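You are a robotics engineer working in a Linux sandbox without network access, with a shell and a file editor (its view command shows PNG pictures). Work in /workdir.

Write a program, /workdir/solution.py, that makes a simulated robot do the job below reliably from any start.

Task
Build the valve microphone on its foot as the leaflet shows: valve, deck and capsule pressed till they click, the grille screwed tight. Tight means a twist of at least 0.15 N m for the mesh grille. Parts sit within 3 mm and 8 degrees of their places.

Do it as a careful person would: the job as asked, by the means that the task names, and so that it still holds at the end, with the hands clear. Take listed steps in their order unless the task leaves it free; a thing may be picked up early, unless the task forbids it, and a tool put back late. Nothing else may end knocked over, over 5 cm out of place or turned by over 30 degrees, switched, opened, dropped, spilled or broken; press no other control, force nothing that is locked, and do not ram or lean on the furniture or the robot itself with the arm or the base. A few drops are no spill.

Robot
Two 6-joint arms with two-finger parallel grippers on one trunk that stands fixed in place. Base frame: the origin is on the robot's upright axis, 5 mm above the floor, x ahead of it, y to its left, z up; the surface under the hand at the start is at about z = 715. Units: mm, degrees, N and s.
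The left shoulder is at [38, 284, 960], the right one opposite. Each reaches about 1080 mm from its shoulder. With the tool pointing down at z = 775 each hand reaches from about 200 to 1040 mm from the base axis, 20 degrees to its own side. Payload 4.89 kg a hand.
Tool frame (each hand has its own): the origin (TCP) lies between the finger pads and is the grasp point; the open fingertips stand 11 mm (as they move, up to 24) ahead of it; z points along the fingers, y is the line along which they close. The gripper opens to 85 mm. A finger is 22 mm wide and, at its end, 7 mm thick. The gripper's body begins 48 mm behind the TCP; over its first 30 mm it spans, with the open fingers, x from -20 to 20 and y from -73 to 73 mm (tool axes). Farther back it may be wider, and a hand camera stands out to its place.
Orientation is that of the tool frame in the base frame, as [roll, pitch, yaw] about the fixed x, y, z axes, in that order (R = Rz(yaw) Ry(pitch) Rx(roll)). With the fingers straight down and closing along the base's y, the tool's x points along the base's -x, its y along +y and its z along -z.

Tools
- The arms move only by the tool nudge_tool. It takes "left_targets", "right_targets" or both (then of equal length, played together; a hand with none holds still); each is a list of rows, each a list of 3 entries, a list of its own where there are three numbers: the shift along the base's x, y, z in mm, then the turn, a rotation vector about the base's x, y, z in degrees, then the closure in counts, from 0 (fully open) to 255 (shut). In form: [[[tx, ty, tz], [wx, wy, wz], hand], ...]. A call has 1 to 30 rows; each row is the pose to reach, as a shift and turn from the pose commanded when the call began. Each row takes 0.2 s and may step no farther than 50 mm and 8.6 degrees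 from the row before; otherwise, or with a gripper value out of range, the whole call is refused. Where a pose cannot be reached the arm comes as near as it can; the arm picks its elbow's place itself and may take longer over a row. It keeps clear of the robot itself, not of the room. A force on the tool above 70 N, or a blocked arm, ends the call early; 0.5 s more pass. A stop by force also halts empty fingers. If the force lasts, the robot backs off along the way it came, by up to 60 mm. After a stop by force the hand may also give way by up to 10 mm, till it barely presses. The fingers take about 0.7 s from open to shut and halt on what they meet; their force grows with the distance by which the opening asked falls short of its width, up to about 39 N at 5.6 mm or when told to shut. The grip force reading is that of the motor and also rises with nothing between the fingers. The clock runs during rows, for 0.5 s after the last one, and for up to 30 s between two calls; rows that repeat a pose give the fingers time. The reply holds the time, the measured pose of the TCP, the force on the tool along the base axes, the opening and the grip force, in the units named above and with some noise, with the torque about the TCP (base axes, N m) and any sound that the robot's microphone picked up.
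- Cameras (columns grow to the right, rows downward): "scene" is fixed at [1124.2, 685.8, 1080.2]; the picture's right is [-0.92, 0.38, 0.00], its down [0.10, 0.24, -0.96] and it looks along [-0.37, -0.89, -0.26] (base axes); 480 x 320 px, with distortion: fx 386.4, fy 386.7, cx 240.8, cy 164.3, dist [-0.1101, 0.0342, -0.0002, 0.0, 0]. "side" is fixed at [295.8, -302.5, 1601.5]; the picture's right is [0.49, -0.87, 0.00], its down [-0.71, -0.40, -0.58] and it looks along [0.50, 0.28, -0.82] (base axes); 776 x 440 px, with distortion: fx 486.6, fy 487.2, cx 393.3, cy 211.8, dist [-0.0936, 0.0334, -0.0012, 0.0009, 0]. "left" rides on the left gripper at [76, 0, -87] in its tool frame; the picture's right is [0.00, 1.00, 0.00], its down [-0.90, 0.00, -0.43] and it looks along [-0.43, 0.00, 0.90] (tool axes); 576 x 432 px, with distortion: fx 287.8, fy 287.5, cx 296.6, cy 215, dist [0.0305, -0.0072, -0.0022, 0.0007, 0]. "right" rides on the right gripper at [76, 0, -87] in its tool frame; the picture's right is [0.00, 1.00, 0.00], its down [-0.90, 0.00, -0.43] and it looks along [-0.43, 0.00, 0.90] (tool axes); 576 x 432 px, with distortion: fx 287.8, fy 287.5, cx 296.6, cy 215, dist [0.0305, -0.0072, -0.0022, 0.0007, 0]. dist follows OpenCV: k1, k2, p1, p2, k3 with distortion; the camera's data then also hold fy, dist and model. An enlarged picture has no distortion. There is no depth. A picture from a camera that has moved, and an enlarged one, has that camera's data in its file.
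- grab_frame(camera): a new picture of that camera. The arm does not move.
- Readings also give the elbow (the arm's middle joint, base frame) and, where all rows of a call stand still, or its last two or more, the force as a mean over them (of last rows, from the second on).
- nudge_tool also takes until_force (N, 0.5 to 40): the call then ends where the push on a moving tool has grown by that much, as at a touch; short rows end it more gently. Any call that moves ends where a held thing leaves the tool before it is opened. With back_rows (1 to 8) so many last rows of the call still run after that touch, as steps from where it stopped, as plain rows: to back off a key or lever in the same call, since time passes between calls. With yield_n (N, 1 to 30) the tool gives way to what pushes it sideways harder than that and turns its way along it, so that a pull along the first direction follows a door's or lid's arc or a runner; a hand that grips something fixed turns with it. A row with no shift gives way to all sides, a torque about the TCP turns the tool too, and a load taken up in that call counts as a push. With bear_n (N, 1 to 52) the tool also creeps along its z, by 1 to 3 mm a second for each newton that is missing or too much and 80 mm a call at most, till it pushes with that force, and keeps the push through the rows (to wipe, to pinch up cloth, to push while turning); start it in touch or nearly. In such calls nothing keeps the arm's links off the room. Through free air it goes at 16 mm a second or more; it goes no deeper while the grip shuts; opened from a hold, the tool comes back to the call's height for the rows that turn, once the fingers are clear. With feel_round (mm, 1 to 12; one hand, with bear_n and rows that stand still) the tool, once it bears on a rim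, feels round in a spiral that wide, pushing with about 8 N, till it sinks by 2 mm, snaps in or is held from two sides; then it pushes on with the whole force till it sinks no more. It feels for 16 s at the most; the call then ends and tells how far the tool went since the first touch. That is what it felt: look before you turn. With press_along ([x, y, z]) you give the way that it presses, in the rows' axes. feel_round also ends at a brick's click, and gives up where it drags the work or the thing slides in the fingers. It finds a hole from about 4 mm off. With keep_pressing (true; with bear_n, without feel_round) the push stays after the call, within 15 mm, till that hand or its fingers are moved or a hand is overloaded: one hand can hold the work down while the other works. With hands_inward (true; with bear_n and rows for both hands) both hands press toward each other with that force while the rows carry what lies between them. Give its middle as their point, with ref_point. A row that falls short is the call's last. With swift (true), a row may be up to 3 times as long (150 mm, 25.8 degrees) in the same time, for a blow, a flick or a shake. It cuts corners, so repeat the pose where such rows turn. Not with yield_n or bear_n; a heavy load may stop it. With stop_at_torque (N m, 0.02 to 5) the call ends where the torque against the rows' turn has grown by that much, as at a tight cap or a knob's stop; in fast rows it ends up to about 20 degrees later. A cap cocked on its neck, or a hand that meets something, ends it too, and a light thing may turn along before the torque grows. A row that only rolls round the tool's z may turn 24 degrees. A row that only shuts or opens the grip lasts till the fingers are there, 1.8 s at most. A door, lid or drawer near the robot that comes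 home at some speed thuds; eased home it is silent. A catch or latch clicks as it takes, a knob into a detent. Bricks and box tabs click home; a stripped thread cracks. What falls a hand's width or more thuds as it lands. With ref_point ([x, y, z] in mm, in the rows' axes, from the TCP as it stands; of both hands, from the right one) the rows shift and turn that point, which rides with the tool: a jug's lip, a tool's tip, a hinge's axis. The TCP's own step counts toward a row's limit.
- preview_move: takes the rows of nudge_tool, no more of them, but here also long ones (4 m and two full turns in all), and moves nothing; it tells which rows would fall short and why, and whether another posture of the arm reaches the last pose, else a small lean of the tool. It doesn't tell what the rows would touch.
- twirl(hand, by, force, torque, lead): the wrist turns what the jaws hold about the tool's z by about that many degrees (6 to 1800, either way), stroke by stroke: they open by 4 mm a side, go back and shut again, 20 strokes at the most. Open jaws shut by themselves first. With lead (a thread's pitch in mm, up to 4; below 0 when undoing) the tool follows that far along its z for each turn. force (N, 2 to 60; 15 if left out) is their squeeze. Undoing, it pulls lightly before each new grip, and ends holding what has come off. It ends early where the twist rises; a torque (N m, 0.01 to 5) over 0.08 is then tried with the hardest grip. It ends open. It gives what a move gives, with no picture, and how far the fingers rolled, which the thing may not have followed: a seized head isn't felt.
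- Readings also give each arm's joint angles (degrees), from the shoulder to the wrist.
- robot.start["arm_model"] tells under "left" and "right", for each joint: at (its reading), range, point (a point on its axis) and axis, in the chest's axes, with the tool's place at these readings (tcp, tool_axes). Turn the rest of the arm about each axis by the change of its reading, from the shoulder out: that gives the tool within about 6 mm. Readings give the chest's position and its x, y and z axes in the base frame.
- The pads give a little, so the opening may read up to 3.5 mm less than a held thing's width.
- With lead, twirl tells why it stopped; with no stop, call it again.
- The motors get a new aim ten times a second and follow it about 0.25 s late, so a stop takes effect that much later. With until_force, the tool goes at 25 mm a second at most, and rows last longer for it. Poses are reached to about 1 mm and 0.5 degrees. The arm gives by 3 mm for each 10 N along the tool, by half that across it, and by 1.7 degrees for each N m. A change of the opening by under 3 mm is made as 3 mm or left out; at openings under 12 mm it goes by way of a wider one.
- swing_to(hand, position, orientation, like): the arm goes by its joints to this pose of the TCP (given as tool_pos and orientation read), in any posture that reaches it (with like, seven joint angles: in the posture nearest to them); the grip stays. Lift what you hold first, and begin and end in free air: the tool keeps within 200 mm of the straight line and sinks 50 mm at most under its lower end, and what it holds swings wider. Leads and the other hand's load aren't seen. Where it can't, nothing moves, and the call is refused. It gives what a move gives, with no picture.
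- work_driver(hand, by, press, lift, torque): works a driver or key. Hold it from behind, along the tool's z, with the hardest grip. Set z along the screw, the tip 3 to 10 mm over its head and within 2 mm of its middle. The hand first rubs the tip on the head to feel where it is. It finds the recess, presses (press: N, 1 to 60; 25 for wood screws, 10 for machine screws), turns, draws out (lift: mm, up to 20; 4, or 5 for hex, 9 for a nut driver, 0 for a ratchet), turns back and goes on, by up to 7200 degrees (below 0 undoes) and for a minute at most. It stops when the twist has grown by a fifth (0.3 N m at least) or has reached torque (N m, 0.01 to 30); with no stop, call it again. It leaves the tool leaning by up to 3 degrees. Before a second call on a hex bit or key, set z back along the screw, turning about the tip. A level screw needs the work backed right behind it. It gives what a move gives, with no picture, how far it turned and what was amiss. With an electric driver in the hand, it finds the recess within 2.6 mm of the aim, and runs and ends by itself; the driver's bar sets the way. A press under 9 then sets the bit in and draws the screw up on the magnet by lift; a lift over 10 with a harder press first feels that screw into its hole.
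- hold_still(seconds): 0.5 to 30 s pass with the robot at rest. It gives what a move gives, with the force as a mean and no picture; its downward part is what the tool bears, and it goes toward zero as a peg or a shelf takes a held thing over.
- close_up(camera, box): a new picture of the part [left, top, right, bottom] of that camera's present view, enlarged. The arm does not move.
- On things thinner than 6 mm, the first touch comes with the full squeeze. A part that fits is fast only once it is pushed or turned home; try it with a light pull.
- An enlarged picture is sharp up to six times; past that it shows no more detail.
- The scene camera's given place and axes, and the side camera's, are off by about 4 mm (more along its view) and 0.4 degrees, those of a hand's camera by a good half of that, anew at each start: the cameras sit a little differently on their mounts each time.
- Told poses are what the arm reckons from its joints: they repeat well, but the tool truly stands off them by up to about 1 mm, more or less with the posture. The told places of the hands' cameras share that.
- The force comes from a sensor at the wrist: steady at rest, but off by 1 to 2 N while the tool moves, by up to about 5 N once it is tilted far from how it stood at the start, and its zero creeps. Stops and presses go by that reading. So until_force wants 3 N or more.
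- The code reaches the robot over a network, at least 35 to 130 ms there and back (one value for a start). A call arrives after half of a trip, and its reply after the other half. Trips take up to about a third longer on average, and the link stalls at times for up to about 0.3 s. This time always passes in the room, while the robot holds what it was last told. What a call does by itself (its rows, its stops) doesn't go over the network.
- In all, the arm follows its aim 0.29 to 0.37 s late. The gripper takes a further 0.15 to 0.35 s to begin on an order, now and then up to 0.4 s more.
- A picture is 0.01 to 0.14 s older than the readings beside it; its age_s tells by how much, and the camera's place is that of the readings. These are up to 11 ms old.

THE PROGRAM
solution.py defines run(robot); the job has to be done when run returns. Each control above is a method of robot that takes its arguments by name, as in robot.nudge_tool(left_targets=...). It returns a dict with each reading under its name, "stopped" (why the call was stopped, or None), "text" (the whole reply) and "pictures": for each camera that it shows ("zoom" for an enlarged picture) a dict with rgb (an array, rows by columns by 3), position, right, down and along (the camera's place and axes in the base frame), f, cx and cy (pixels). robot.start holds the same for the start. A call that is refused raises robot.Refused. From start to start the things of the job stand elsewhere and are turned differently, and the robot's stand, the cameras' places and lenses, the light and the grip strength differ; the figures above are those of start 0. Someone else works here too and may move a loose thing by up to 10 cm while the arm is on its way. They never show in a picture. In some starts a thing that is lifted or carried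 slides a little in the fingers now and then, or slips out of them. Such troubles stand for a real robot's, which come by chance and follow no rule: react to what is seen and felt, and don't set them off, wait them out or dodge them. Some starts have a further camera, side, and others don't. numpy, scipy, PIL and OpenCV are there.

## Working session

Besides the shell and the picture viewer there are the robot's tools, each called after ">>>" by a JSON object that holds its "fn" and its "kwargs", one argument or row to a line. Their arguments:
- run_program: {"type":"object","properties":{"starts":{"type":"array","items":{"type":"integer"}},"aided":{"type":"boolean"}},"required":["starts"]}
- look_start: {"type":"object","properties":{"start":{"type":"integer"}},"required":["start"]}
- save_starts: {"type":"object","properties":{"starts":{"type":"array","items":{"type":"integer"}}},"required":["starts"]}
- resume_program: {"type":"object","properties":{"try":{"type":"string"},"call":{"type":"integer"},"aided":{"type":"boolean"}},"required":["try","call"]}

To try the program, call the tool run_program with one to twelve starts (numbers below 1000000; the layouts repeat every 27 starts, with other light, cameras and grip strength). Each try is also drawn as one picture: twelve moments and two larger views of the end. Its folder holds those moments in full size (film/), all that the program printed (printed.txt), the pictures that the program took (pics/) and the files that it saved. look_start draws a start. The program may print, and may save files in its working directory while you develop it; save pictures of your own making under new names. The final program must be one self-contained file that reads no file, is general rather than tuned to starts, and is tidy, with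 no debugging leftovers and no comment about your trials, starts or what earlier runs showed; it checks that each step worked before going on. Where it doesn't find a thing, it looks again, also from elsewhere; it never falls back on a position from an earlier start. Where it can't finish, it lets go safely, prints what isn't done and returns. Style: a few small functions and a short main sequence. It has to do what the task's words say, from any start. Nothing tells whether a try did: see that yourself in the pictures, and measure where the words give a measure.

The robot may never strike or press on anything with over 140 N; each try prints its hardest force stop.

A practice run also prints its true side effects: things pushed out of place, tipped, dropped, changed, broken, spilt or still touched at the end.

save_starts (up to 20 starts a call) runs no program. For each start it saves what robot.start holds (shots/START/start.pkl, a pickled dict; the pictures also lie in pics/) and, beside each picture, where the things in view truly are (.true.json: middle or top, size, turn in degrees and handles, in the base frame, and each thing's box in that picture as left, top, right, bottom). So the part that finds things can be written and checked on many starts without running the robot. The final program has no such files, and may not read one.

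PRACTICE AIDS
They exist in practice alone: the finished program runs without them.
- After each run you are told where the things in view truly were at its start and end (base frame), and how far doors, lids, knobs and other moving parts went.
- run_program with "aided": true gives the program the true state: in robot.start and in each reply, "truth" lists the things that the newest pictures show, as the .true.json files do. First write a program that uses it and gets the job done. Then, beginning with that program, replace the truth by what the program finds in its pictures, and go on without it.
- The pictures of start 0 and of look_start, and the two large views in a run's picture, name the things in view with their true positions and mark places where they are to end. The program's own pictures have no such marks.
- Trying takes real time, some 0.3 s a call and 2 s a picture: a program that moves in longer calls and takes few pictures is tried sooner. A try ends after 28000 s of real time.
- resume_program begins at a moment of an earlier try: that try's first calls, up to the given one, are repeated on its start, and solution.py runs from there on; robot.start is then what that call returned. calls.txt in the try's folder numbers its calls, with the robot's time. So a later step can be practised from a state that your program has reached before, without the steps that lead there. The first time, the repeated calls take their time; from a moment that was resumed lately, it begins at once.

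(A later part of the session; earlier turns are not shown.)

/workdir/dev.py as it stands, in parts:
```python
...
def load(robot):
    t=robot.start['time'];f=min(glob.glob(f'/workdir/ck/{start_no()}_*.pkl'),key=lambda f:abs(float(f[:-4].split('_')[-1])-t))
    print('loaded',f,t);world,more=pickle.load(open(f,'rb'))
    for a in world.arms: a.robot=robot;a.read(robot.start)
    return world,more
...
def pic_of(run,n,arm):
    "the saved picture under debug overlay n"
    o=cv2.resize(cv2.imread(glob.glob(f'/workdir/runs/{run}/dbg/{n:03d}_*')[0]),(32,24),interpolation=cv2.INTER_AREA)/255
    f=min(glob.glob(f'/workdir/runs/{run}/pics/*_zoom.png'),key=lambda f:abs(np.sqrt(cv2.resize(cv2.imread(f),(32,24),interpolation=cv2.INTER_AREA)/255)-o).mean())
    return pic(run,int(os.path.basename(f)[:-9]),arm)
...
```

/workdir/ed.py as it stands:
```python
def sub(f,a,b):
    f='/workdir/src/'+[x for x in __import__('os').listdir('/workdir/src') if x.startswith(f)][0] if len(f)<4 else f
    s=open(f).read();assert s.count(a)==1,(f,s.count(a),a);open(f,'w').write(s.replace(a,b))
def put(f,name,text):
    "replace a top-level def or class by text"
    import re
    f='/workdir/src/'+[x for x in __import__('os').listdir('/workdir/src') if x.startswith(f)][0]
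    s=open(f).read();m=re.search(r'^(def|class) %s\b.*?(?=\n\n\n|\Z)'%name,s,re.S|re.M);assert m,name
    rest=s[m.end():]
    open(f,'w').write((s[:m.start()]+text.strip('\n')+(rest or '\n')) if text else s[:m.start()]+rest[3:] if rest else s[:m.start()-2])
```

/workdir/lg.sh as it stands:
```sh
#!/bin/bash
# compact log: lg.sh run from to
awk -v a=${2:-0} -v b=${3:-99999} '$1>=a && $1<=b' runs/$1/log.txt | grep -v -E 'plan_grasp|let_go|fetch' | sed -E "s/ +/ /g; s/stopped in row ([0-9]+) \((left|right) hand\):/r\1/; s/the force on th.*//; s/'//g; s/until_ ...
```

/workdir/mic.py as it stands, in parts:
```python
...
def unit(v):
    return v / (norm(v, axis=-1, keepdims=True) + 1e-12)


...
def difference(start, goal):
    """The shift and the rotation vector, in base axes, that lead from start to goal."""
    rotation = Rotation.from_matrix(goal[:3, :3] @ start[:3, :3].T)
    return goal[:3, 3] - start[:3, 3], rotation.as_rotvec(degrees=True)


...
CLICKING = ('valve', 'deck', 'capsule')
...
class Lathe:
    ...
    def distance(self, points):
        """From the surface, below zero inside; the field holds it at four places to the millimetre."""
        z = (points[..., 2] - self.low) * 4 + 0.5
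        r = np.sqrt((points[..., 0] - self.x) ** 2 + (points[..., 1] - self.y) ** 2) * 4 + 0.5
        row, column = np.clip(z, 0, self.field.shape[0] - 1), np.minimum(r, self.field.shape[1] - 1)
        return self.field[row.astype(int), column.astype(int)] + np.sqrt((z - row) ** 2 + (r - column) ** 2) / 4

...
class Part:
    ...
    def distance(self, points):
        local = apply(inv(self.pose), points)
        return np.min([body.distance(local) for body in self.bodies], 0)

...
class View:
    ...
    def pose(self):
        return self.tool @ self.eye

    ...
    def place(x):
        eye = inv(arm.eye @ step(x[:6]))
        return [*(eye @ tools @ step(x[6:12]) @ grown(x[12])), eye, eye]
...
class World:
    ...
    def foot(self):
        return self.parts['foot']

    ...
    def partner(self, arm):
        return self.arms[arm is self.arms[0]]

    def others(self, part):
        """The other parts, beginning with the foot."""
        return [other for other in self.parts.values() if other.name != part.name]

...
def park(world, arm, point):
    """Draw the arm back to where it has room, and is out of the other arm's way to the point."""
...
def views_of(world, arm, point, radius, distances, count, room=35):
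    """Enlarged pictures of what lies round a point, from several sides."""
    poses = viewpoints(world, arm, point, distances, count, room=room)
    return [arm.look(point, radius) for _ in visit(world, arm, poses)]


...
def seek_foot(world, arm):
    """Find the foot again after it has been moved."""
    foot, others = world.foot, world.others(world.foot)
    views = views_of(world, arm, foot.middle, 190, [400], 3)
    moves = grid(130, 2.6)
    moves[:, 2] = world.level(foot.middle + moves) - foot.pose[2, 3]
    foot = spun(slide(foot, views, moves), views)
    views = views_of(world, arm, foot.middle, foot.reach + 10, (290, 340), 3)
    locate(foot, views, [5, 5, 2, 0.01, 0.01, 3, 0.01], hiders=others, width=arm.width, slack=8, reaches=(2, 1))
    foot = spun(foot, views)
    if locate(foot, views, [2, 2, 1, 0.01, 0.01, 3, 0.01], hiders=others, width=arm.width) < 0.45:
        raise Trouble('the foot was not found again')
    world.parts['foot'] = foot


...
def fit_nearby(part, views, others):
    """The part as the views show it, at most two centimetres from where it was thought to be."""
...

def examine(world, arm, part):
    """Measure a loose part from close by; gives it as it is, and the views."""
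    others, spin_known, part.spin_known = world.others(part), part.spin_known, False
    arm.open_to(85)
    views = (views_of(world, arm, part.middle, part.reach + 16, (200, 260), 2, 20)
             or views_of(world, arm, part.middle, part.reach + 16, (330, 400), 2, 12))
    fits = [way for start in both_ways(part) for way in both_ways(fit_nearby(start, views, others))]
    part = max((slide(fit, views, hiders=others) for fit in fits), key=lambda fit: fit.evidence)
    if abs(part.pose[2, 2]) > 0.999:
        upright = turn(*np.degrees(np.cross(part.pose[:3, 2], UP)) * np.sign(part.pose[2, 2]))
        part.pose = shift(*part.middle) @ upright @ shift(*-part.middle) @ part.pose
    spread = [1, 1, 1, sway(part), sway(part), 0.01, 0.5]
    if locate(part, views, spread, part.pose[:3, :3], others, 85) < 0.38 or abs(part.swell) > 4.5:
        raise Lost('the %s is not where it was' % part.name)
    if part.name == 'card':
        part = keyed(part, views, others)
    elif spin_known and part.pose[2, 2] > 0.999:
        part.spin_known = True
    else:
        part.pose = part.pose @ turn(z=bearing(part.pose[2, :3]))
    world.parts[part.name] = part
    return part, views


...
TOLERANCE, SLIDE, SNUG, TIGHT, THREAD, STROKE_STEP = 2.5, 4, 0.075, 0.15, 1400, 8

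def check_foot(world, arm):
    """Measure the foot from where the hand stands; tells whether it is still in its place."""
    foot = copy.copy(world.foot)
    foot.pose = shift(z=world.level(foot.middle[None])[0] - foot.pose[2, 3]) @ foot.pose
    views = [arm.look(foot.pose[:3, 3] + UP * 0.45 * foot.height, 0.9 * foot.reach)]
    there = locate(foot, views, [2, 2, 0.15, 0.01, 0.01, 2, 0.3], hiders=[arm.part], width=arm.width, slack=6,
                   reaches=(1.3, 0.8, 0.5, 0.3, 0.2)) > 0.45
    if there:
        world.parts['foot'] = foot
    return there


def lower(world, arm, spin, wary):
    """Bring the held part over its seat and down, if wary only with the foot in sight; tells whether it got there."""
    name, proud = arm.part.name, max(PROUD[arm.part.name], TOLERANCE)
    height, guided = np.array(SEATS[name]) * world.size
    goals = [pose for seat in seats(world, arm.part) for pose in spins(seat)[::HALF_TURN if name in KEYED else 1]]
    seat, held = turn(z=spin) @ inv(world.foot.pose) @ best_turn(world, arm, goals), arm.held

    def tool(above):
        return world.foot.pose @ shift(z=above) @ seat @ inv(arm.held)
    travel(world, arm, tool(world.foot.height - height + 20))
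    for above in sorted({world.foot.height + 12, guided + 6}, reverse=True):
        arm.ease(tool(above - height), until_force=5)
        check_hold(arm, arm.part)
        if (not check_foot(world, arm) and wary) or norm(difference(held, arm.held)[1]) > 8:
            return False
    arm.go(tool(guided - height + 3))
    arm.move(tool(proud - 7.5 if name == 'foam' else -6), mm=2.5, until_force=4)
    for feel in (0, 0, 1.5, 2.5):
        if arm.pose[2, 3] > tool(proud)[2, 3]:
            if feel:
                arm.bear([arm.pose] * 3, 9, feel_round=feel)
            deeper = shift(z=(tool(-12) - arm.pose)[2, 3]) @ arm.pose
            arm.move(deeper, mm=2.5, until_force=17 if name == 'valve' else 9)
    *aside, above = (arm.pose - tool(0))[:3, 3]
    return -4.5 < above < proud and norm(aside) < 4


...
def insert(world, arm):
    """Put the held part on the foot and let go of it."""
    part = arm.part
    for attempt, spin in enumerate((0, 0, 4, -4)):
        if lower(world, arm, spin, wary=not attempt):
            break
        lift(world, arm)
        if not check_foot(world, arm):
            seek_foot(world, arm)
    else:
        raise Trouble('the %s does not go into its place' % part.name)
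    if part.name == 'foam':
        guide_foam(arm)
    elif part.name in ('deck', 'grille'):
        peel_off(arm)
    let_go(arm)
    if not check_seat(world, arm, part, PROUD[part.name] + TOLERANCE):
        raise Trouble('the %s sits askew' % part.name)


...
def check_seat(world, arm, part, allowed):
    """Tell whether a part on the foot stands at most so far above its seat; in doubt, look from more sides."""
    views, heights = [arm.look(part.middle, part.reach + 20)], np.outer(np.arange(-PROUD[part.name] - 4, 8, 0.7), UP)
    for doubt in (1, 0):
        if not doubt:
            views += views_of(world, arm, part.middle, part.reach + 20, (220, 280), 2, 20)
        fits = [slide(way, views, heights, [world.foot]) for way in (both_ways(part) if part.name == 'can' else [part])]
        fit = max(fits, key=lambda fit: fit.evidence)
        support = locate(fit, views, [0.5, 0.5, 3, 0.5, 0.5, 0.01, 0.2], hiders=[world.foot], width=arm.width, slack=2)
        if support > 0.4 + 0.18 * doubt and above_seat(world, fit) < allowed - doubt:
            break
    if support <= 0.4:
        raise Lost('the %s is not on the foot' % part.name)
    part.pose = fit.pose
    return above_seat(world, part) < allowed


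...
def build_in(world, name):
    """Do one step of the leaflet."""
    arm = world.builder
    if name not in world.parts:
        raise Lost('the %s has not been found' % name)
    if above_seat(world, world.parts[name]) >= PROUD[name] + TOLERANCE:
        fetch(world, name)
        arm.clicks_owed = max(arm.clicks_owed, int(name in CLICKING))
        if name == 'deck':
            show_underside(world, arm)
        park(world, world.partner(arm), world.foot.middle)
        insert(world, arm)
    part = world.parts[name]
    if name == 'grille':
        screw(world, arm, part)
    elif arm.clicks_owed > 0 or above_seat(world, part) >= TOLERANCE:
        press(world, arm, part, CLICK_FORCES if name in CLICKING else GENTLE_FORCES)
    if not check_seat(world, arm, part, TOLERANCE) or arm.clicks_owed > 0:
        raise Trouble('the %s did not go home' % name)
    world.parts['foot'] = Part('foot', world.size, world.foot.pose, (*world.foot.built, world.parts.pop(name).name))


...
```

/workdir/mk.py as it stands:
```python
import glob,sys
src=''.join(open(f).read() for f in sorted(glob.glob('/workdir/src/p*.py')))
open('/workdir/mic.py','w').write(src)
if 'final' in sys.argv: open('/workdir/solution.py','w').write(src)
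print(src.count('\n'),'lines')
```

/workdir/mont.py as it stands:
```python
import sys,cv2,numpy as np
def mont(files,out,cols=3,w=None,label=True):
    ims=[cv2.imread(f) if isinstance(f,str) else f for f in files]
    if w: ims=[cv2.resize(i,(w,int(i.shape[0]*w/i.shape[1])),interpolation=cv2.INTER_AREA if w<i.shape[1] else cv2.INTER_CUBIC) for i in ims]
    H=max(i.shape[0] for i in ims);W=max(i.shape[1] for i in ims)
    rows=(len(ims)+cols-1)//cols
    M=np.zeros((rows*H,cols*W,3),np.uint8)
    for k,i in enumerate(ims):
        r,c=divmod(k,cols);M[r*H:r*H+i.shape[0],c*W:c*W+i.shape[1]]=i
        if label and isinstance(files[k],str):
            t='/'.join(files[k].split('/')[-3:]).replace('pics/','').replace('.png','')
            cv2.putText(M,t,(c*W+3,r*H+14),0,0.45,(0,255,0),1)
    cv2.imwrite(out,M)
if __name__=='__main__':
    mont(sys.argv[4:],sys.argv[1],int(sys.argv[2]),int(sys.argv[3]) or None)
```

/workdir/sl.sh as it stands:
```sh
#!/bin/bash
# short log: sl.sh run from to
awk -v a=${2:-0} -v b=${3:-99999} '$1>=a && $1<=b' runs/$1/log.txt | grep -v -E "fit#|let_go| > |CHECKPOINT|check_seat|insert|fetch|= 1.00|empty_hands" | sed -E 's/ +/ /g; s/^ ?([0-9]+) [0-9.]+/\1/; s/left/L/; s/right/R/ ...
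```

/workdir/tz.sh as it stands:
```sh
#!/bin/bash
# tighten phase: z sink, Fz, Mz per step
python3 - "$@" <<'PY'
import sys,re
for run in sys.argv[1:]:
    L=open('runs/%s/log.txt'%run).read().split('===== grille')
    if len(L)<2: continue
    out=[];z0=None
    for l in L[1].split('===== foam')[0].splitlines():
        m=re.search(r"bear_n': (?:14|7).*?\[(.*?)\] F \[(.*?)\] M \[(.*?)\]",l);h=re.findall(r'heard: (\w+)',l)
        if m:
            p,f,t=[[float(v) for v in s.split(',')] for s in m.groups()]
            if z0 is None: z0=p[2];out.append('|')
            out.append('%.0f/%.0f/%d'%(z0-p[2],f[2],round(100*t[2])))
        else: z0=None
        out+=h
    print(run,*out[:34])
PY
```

```bash
cd /workdir; W=140 ./lg.sh 101_start114 630 720 | grep -v fit_nearby | head -64; d=runs/101_start114/dbg; ls $d | sed -n 114,135p | tr '\n' ' '
```

```text
 630 926.7 fit#113 examine valve 2 0.85 [0.01 0.01 0.] [-0. 0. -0.] sw 0.04
 630 926.7 pick left valve grip(tilt 22 cost 13) 1.00
 633 934.6 fit#114 pick valve 1 0.85 [-0.24 -0.12 -0.] [-0. -0. -0.] sw 0.00
 633 934.6 fit#116 pick valve 3 0.81 [-0.18 -0.01 0.15] [-0. 0. -0.] sw -0.26
 637 941.0 fit#117 fit_in_hand valve 1 0.80 [-0.06 -0.32 -0.08] [-0.54 -0.23 -0.] sw -0.25
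 637 941.0 fit#118 fit_in_hand valve 1 0.79 [-3.85 -0.29 3.26] [-1.03 -4.2 0.] sw 0.15
 638 943.7 insert left
 638 943.7 lower left
 641 947.1 fit#119 fit_in_hand valve 1 0.75 [0.41 0.04 -0.12] [-0.3 -0.55 -0.] sw -0.27
 641 947.1 fit#120 fit_in_hand valve 1 0.76 [-1.54 0.05 1.66] [-0.47 -0.29 0.] sw -0.24
 642 947.1 fit#121 check_foot foot 1 0.84 [0.26 -0.04 0.01] [-0. 0. 0.22] sw 0.05
 644 950.4 fit#122 fit_in_hand valve 1 0.75 [-0.34 0.02 -0.98] [0.37 0.07 -0.] sw -0.28
 644 950.4 fit#123 fit_in_hand valve 1 0.75 [-3.14 -0.01 2.42] [0.59 0.04 -0.] sw -0.25
 645 950.4 fit#124 check_foot foot 1 0.76 [-0.16 0.08 0.] [-0. 0. -0.03] sw 0.07
 647 953.2 > l {uf: 4} [799.7,-86.5,867.6] F [-0.5,-0.1,0.0] M [-0.02,-0.05,0.01] w 17.2 r5 
 648 955.3 > l {uf: 17} [799.7,-86.9,863.8] F [0.3,-0.1,1.6] M [-0.03,-0.03,0.0] w 17.2 r8 
 650 958.2 check_seat left valve 9.80
 651 958.2 fit#125 check_seat valve 1 0.85 [-0.73 0.36 0.77] [-0.34 -0.61 0.] sw -0.12
 651 958.2 press left valve
 654 968.9 > l {uf: 4} [800.9,-86.3,893.2] F [-0.8,-0.1,0.3] M [0.02,-0.06,0.02] w 0.0 r11 the force on t
 655 971.6 > l {bear_n: 12} [801.1,-86.5,893.1] F [-2.8,2.2,13.1] M [0.0,-0.12,0.02] w 0.0 
 656 974.4 > l {bear_n: 20} [801.3,-86.6,893.1] F [-4.7,3.2,20.8] M [0.02,-0.18,0.02] w 0.0 
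 657 977.1 > l {bear_n: 28} [801.4,-86.7,892.7] F [-5.7,1.7,27.3] M [0.02,-0.27,0.01] w 0.0 
 658 979.9 > l {bear_n: 36} [801.5,-86.8,892.7] F [-4.8,3.0,34.6] M [-0.04,-0.42,0.02] w 0.0 
 659 982.6 > l {bear_n: 44} [801.7,-87.0,892.7] F [-3.8,1.0,43.4] M [0.04,-0.55,0.03] w 0.0 
 660 985.3 > l {bear_n: 52} [801.9,-86.9,892.6] F [-4.7,0.2,52.0] M [-0.01,-0.53,0.03] w 0.0 
 661 988.1 > l {bear_n: 52} [802.1,-87.1,892.8] F [-1.9,-0.9,52.1] M [0.01,-0.73,-0.01] w 0.0 
 662 990.9 > l {bear_n: 52} [802.1,-86.8,892.8] F [1.4,-3.6,50.7] M [-0.08,-0.78,-0.04] w 0.0 
 663 993.6 > l {bear_n: 52} [801.9,-86.6,892.7] F [3.6,-5.5,51.5] M [-0.13,-0.85,-0.06] w 0.0 
 664 996.4 > l {bear_n: 52} [801.6,-86.5,892.7] F [4.5,-7.4,51.9] M [-0.22,-0.89,-0.1] w 0.0 
 665 999.1 > heard: snap l {bear_n: 52} [798.4,-83.9,880.1] F [-1.2,1.4,53.1] M [-0.14,-0.04,-0.07] w 0.0 
 666 1001.9 > l {bear_n: 5} [797.2,-82.4,880.9] F [5.9,-3.7,5.6] M [-0.1,-0.17,0.0] w 0.0 
 668 1005.2 check_seat left valve 2.50
 669 1005.2 fit#126 check_seat valve 1 0.82 [-0.94 1.01 -1.93] [-0.32 1.14 0.] sw -0.40
 674 1015.7 fit#128 check_seat valve 3 0.83 [-2.54 1.12 0.68] [-0.1 0.48 -0.] sw 0.25
 674 1015.7 = 0.00
 674 1015.7 empty_hands
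 680 1024.9 ===== valve
 681 1026.5 examine left valve
 688 1044.8 fit#134 examine valve 2 0.79 [0.06 -0.01 -0.04] [-0. 0. -0.] sw 0.47
 688 1044.8 pick left valve grip(tilt 8 cost 10) 1.00
 691 1051.0 fit#135 pick valve 1 0.85 [-0.19 0.1 -0.03] [0. -0. 0.] sw 0.42
 691 1051.0 fit#137 pick valve 3 0.78 [-0.12 0.03 0.09] [0. -0.01 -0.] sw 0.23
 695 1057.3 fit#138 fit_in_hand valve 1 0.62 [-0.24 0.08 0.22] [-0.3 -0.52 -0.] sw 0.52
 695 1057.3 fit#139 fit_in_hand valve 1 0.50 [-0.72 0.06 0.95] [-0.06 -0.33 -0.] sw 0.32
 696 1061.5 insert left
 696 1061.5 lower left
 699 1064.0 fit#140 fit_in_hand valve 1 0.54 [-0.14 -0.04 0.08] [-0.08 0.08 0.] sw 0.53
 699 1064.0 fit#141 fit_in_hand valve 1 0.65 [1.28 -0.01 -1.55] [0.17 -0.07 0.] sw 0.52
 700 1064.0 fit#142 check_foot foot 1 0.55 [-3.03 0.41 -0.01] [-0. -0. -0.73] sw 0.03
 701 1065.8 > l {uf: 5} [799.7,-86.3,917.0] F [-0.7,0.3,0.4] M [-0.07,-0.12,0.01] w 17.2 r3 
 701 1065.8 !! Trouble r3 
 701 1065.8 empty_hands
 702 1068.5 set_down left
 705 1075.5 > l {uf: 3} [638.5,-26.5,787.0] F [-0.1,0.2,0.3] M [-0.04,-0.02,-0.01] w 17.2 r7 
 709 1081.3 seek_foot left
114_pick_valve.jpg 115_pick_valve.jpg 116_pick_valve.jpg 117_fit_in_hand_valve.jpg 118_fit_in_hand_valve.jpg 119_fit_in_hand_valve.jpg 120_fit_in_hand_valve.jpg 121_check_foot_foot.jpg 122_fit_in_hand_valve.jpg 123_fit_in_hand_valve.jpg 124_check_foot_foot.jpg 125_check_seat_valve.jpg 126_check_seat_valve.jpg 127_check_seat_valve.jpg 128_check_seat_valve.jpg 129_fit_nearby_valve.jpg 130_fit_nearby_valve.jpg 131_fit_nearby_valve.jpg 132_fit_nearby_valve.jpg 133_examine_valve.jpg 134_examine_valve.jpg 135_pick_valve.jpg 
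```

```bash
cd /workdir; d=runs/101_start114/dbg; python3 mont.py v/a.png 3 400 $d/039* $d/040* $d/125* $d/126* $d/127* $d/128*; cat > t51.py <<'E'
from dev import *
import sys
w=pickle.load(open('runs/101_start114/w227.pkl','rb'));a=w.arms[1];p=w.parts['card'];print(p.middle,w.table)
for ns in ((39,40),(45,46),(53,54),(67,68),(75,76)):
    V=[pic_of('101_start114',n,a) for n in ns];e=[v.pose[:3,3] for v in V]
    print([x.round() for x in e],'angle',np.degrees(np.arccos(unit(e[0]-p.middle)@unit(e[1]-p.middle))).round(1),'rot',norm(difference(V[0].pose,V[1].pose)[1]).round())
    for vs in (V,V[:1],V[1:]):
        f=fit_nearby(p,vs,w.others(p));print('   ',f.middle,round(f.swell,2))
E
python3 t51.py
```

```text
[ 962.28 -222.53  748.71] 729.752735749716
[array([ 777.,  -92., 1078.]), array([ 772.,  -93., 1076.])] angle 0.8 rot 30.0
    [ 970.22 -227.08  735.95] 4.05
    [ 962.86 -221.7   749.19] 0.08
    [ 962.46 -222.03  749.13] 0.07
[array([ 779.,  -93., 1078.]), array([ 772.,  -92., 1076.])] angle 1.1 rot 30.0
    [ 967.61 -225.46  740.71] 2.66
    [ 963.04 -222.23  749.  ] 0.18
    [ 962.61 -222.05  749.18] 0.07
[array([ 778.,  -92., 1078.]), array([ 771.,  -94., 1076.])] angle 1.0 rot 30.0
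    [ 972.51 -228.63  732.14] 5.16
    [ 963.08 -221.78  749.06] 0.14
    [ 962.51 -222.12  749.06] 0.04
[array([ 779.,  -93., 1077.]), array([ 772.,  -92., 1076.])] angle 1.0 rot 30.0
    [ 965.69 -224.06  743.91] 1.62
    [ 962.77 -222.04  749.19] 0.06
    [ 962.64 -221.93  749.09] 0.04
[array([ 871., -159.,  907.]), array([ 899., -181.,  927.])] angle 12.2 rot 12.0
    [ 961.85 -221.11  750.17] -0.87
    [ 962.6  -221.56  748.93] 0.01
    [ 962.38 -221.5   748.6 ] -0.03
```

View /workdir/v/a.png

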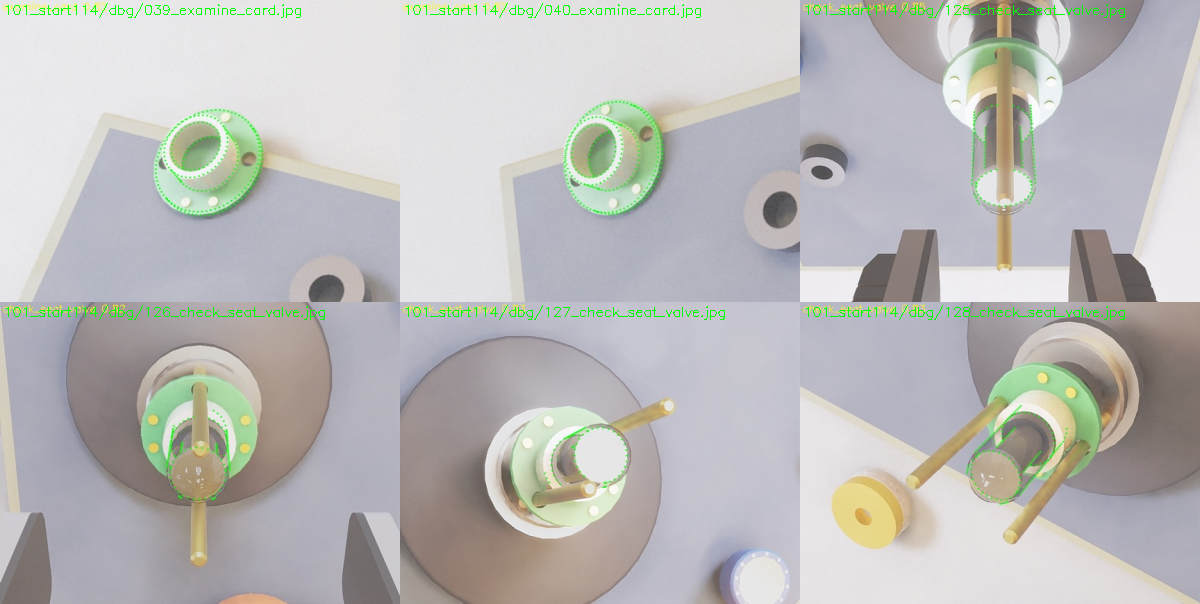

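```bash
cd /workdir; cat > e9.py <<'E'
from ed import *
sub('p9','''    views = (views_of(world, arm, part.middle, part.reach + 16, (200, 260), 2, 20)
             or views_of(world, arm, part.middle, part.reach + 16, (330, 400), 2, 12))
''','''    views = close_views(world, arm, part)
''')
sub('p9','''def examine(world, arm, part):''','''def close_views(world, arm, part):
    """Two views of a loose part; only one if they are too alike to tell its distance."""
    views = (views_of(world, arm, part.middle, part.reach + 16, (200, 260), 2, 20)
             or views_of(world, arm, part.middle, part.reach + 16, (330, 400), 2, 12))
    sights = [unit(view.pose[:3, 3] - part.middle) for view in views]
    return views if len(views) > 1 and norm(sights[0] - sights[1]) > 0.14 else views[-1:]


def examine(world, arm, part):''')
sub('p9','''def check_foot(world, arm):
    """Measure the foot from where the hand stands; tells whether it is still in its place."""''','''def check_foot(world, arm, part):
    """Measure the foot under this part, from where the hand stands; tells whether it is still about in its place."""''')
sub('p9','hiders=[arm.part], width=arm.width, slack=6','hiders=[part], width=arm.width, slack=6')
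sub('p9','(not check_foot(world, arm) and wary)','(not check_foot(world, arm, arm.part) and wary)')
sub('p9','''        if not check_foot(world, arm):
''','''        if not check_foot(world, arm, part):
''')
sub('p9','''            views += views_of(world, arm, part.middle, part.reach + 20, (220, 280), 2, 20)
''','''            views += views_of(world, arm, part.middle, part.reach + 20, (220, 280), 2, 20)
            if not check_foot(world, arm, part):
                seek_foot(world, arm)
''')
sub('p9','''    if not check_seat(world, arm, part, TOLERANCE) or arm.clicks_owed > 0:
''','''    if not (check_seat(world, arm, part, TOLERANCE) or name in CLICKING) or arm.clicks_owed > 0:
''')
sub('p7','''    foot, others = world.foot, world.others(world.foot)
''','''    foot, others = world.foot, world.others(world.foot)
    park(world, world.partner(arm), foot.middle)
''')
E
python3 e9.py; python3 mk.py; awk 'length>120' mic.py; W=130 ./lg.sh 101_start116 393 580 | grep -E "heard|!!|reseat|screw|press|check_seat|lower|= " | head -40; ./tz.sh 101_start116 101_start115 101_start108 | cut -c1-700; ./sl.sh 101_start116 140 393 | grep -o ".\{150\}!!.\{200\}"
```

```text
1906 lines
 393 625.8 ===== grille
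 424 707.3 lower left
 436 739.5 > heard: pop l {bear_n: 9,feel_round: 1.5} [731.8,-65.5,895.1] F [2.7,1.0,8.5] M [-0.16,0.01,-0.01] w 43.5 
 438 742.6 > heard: snap l {} [730.7,-65.5,892.8] F [0.4,0.4,-0.2] M [-0.09,-0.02,-0.02] w 46.0 
 443 750.0 check_seat left grille 9.00
 444 750.0 fit#173 check_seat grille 1 0.76 [-0.06 0.25 0.14] [0. -0.16 -0.] sw 0.40
 444 750.0 screw left grille
 450 768.1 > heard: pop l {bear_n: 12,stop_at_torque: 0.09375} [735.9,-67.5,925.4] F [-0.3,-1.3,11.7] M [0.06,0.07,0.03] w 29.3 
 451 769.0 > heard: snap l {} [735.8,-66.9,938.7] F [0.4,-0.1,-0.6] M [0.02,0.06,0.0] w 29.3 
 456 785.8 > heard: pop l {bear_n: 12,stop_at_torque: 0.09375} [736.3,-67.8,925.0] F [-1.2,0.7,11.5] M [-0.05,0.2,0.04] w 29.3 
 457 786.7 > heard: snap l {} [736.4,-67.7,937.9] F [0.7,-0.6,-0.5] M [0.07,0.11,-0.01] w 29.3 
 462 803.5 > heard: pop l {bear_n: 12,stop_at_torque: 0.09375} [735.6,-67.5,924.4] F [-0.3,1.7,11.2] M [-0.03,0.07,0.03] w 29.3 
 465 807.9 reseat_deck left grille
 483 860.9 > heard: snap l {bear_n: 12} [736.0,-67.2,910.5] F [-3.2,1.6,13.3] M [0.09,0.26,-0.02] w 44.8 
 516 957.1 !! Trouble the deck came loose under the grille 
 518 959.1 ===== grille
 518 959.1 screw left grille
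 578 1089.8 check_seat left grille 2.50
 579 1089.8 fit#174 check_seat grille 1 0.80 [-0.47 0.42 -1.25] [-0. 0.2 -0.] sw 0.28
 580 1091.0 ===== foam
101_start116 pop snap pop snap pop snap pop snap
101_start115 pop snap
101_start108 pop snap
```

```bash
cd /workdir; cat tz.sh; W=125 ./lg.sh 101_start116 560 580; W=125 ./lg.sh 101_start115 552 563;  W=125 ./lg.sh 101_start108 622 634; W=125 ./lg.sh 101_start116 424 437; grep -B6 -A2 '!! Trouble stopped' runs/101_start116/log.txt | cut -c1-130
```

```text
#!/bin/bash
# tighten phase: z sink, Fz, Mz per step
python3 - "$@" <<'PY'
import sys,re
for run in sys.argv[1:]:
    L=open('runs/%s/log.txt'%run).read().split('===== grille')
    if len(L)<2: continue
    out=[];z0=None
    for l in L[1].split('===== foam')[0].splitlines():
        m=re.search(r"bear_n': (?:14|7).*?\[(.*?)\] F \[(.*?)\] M \[(.*?)\]",l);h=re.findall(r'heard: (\w+)',l)
        if m:
            p,f,t=[[float(v) for v in s.split(',')] for s in m.groups()]
            if z0 is None: z0=p[2];out.append('|')
            out.append('%.0f/%.0f/%d'%(z0-p[2],f[2],round(100*t[2])))
        else: z0=None
        out+=h
    print(run,*out[:34])
PY
 560 1063.3 > l {bear_n: 14} [736.2,-67.8,907.4] F [2.8,0.3,14.4] M [0.1,-0.1,0.2] w 44.5 
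 561 1064.6 > l {bear_n: 14} [736.1,-67.8,907.4] F [3.7,-1.8,13.4] M [-0.08,-0.05,0.2] w 44.5 
 562 1066.0 > l {bear_n: 14} [736.1,-67.7,907.3] F [3.8,-2.1,13.7] M [-0.02,-0.14,0.2] w 44.5 
 563 1067.3 > l {bear_n: 14} [735.9,-67.6,907.3] F [7.3,-2.8,13.3] M [-0.04,-0.09,0.21] w 44.5 
 564 1068.7 > l {bear_n: 14} [735.9,-67.6,907.2] F [6.3,-2.7,12.7] M [-0.01,-0.17,0.2] w 44.5 
 565 1070.0 > l {bear_n: 14} [735.9,-67.6,907.0] F [6.0,-2.2,14.9] M [0.01,-0.18,0.2] w 44.5 
 566 1071.3 > l {bear_n: 14} [735.9,-67.6,907.0] F [3.4,-1.6,15.0] M [-0.07,-0.04,0.2] w 44.5 
 567 1072.7 > l {bear_n: 14} [735.8,-67.6,906.9] F [4.0,-2.1,13.1] M [-0.06,0.0,0.25] w 44.5 
 568 1074.0 > l {bear_n: 14} [735.3,-67.1,906.6] F [4.2,-2.1,13.2] M [0.02,-0.1,0.23] w 44.5 
 569 1075.4 > l {bear_n: 14} [735.4,-67.3,906.3] F [3.0,0.6,12.8] M [0.05,-0.1,0.25] w 44.5 
 575 1085.3 > l {bear_n: 14} [735.5,-67.7,910.5] F [-2.5,1.8,15.0] M [-0.14,0.23,0.66] w 44.8 
 578 1089.8 check_seat left grille 2.50
 579 1089.8 fit#174 check_seat grille 1 0.80 [-0.47 0.42 -1.25] [-0. 0.2 -0.] sw 0.28
 580 1091.0 CHECKPOINT foam MB 255 real 1336
 580 1091.0 ===== foam
 580 1091.0 examine left foam
 552 1038.7 > l {bear_n: 14} [833.0,292.6,929.1] F [-1.5,2.5,13.2] M [-0.02,-0.06,0.18] w 48.3 
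 553 1040.0 > l {bear_n: 14} [833.0,292.4,929.0] F [-2.0,2.7,14.7] M [-0.17,-0.07,0.18] w 48.3 
 554 1041.3 > l {bear_n: 14} [833.2,292.7,928.7] F [-1.1,2.4,13.7] M [-0.07,-0.08,0.2] w 47.9 
 555 1042.7 > l {bear_n: 14} [833.0,292.7,928.5] F [0.2,1.8,13.7] M [-0.06,-0.13,0.21] w 47.9 
 556 1044.0 > l {bear_n: 14} [832.9,292.7,928.1] F [1.0,1.5,13.8] M [-0.02,-0.14,0.23] w 47.9 
 557 1045.5 > l {bear_n: 14} [832.8,292.7,927.8] F [2.0,2.4,13.9] M [0.09,-0.14,0.28] w 47.9 
 558 1046.8 > l {bear_n: 14} [832.8,292.7,927.5] F [2.2,3.3,13.8] M [-0.02,-0.04,0.35] w 47.9 
 561 1051.2 check_seat left grille 2.50
 562 1051.2 fit#162 check_seat grille 1 0.71 [0.86 -0.48 1.99] [-0.16 0.09 -0.] sw -0.14
 563 1052.6 CHECKPOINT foam MB 256 real 1352
 563 1052.6 ===== foam
 563 1052.6 examine left foam
 626 1097.6 > r {bear_n: 14} [812.9,-58.8,934.0] F [-1.7,-0.8,12.3] M [-0.07,0.06,0.08] w 51.1 
 627 1099.0 > r {bear_n: 14} [813.1,-58.8,934.0] F [0.8,-0.7,14.0] M [-0.09,-0.07,0.09] w 51.1 
 628 1100.3 > r {bear_n: 14} [813.0,-58.8,934.0] F [0.7,-0.8,14.5] M [-0.07,-0.06,0.09] w 51.1 
 629 1101.6 > r {bear_n: 14} [813.1,-58.6,933.9] F [0.5,-3.1,14.9] M [-0.13,-0.02,0.4] w 51.1 
 632 1106.0 check_seat right grille 2.50
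 633 1106.0 fit#176 check_seat grille 1 0.79 [0.65 0.14 1.55] [0. 0.28 -0.] sw 0.00
 634 1107.2 CHECKPOINT foam MB 286 real 1303
 634 1107.2 ===== foam
 634 1107.2 examine right foam
 424 707.3 insert left
 424 707.3 lower left
 427 714.5 fit#167 fit_in_hand grille 1 0.68 [0.02 -0.06 0.02] [-0.01 -0.2 0.] sw 0.36
 427 714.5 fit#168 fit_in_hand grille 1 0.68 [0.02 -0.06 0.02] [-0.01 -0.21 0.] sw 0.36
 428 714.5 fit#169 check_foot foot 1 0.73 [-0.81 0.19 -0.09] [-0. -0. -0.37] sw -0.51
 430 716.5 fit#170 fit_in_hand grille 1 0.64 [0.01 -0.01 0.02] [0.01 0. -0.] sw 0.36
 430 716.5 fit#171 fit_in_hand grille 1 0.64 [0.01 -0.01 0.02] [0.01 -0. 0.] sw 0.36
 431 716.5 fit#172 check_foot foot 1 0.74 [0.56 -0.18 0.02] [0. -0. -1.22] sw -0.41
 433 719.2 > l {uf: 4} [730.6,-64.8,899.8] F [0.6,-0.3,1.2] M [-0.02,-0.06,0.01] w 43.5 r5 
 434 720.7 > l {uf: 9} [730.6,-64.8,899.8] F [1.1,-0.1,1.6] M [-0.05,-0.07,-0.02] w 43.5 r4 
 435 722.2 > l {uf: 9} [730.6,-64.9,899.8] F [1.0,0.3,1.5] M [-0.09,-0.11,-0.03] w 43.5 r5 
 436 739.5 > heard: pop l {bear_n: 9,feel_round: 1.5} [731.8,-65.5,895.1] F [2.7,1.0,8.5] M [-0.16,0.01,-0.01] w 43.5 
 437 741.0 > l {uf: 9} [731.9,-65.5,895.1] F [0.7,0.3,1.3] M [-0.02,-0.08,0.0] w 43.5 r5 
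 354  550.5    fit#124 fit_nearby tube 2 0.88 [-0.83 -0.23  0.59] [ 0.29 -0.13  0.  ] sw 0.47
 354  550.5    fit#126 examine tube 2 0.88 [-0.01 -0.01  0.01] [0.01 0.01 0.  ] sw 0.48
 354  550.5   pick left tube grip(tilt -134 cost 27) 1.00
 357  556.6    fit#127 pick tube 1 0.86 [-0.08  0.04  0.13] [-0.15 -0.1  -0.  ] sw 0.38
 357  556.6    fit#129 pick tube 3 0.90 [0.08 0.03 0.01] [-0.08 -0.06 -0.  ] sw 0.37
 359  561.5    > l {'until_force': 6} [594.0, -280.3, 750.7] F [0.5, 0.2, 0.7] M [0.03, 0.05, -0.02] w 56.4 stopped in row 10 (lef
 359  561.5    !! Trouble stopped in row 10 (left hand): the force on the tool changed by as much as was asked; the commanded pose
 359  561.5  empty_hands
 359  561.5   let_go left
```

```bash
cd /workdir; cp src/*.py bak/c15/; cat > sm.sh <<'E'
#!/bin/bash
# summary: sm.sh run -> clicks, pops, thuds, last twists
for d in runs/$1_start*; do echo ${d#runs/} snaps $(grep -o "heard:[^{]*" $d/log.txt | grep -o snap | wc -l) pops $(grep -o "heard:[^{]*" $d/log.txt | grep -o pop | wc -l) thud $(grep -c thud $d/log.txt) $(grep "bear_n': 14" $d/log.txt | tail -3 | sed -E 's/.*M \[[^,]*,[^,]*, ([^]]*)\].*/\1/'); done
E
```

```text
(no output)
```

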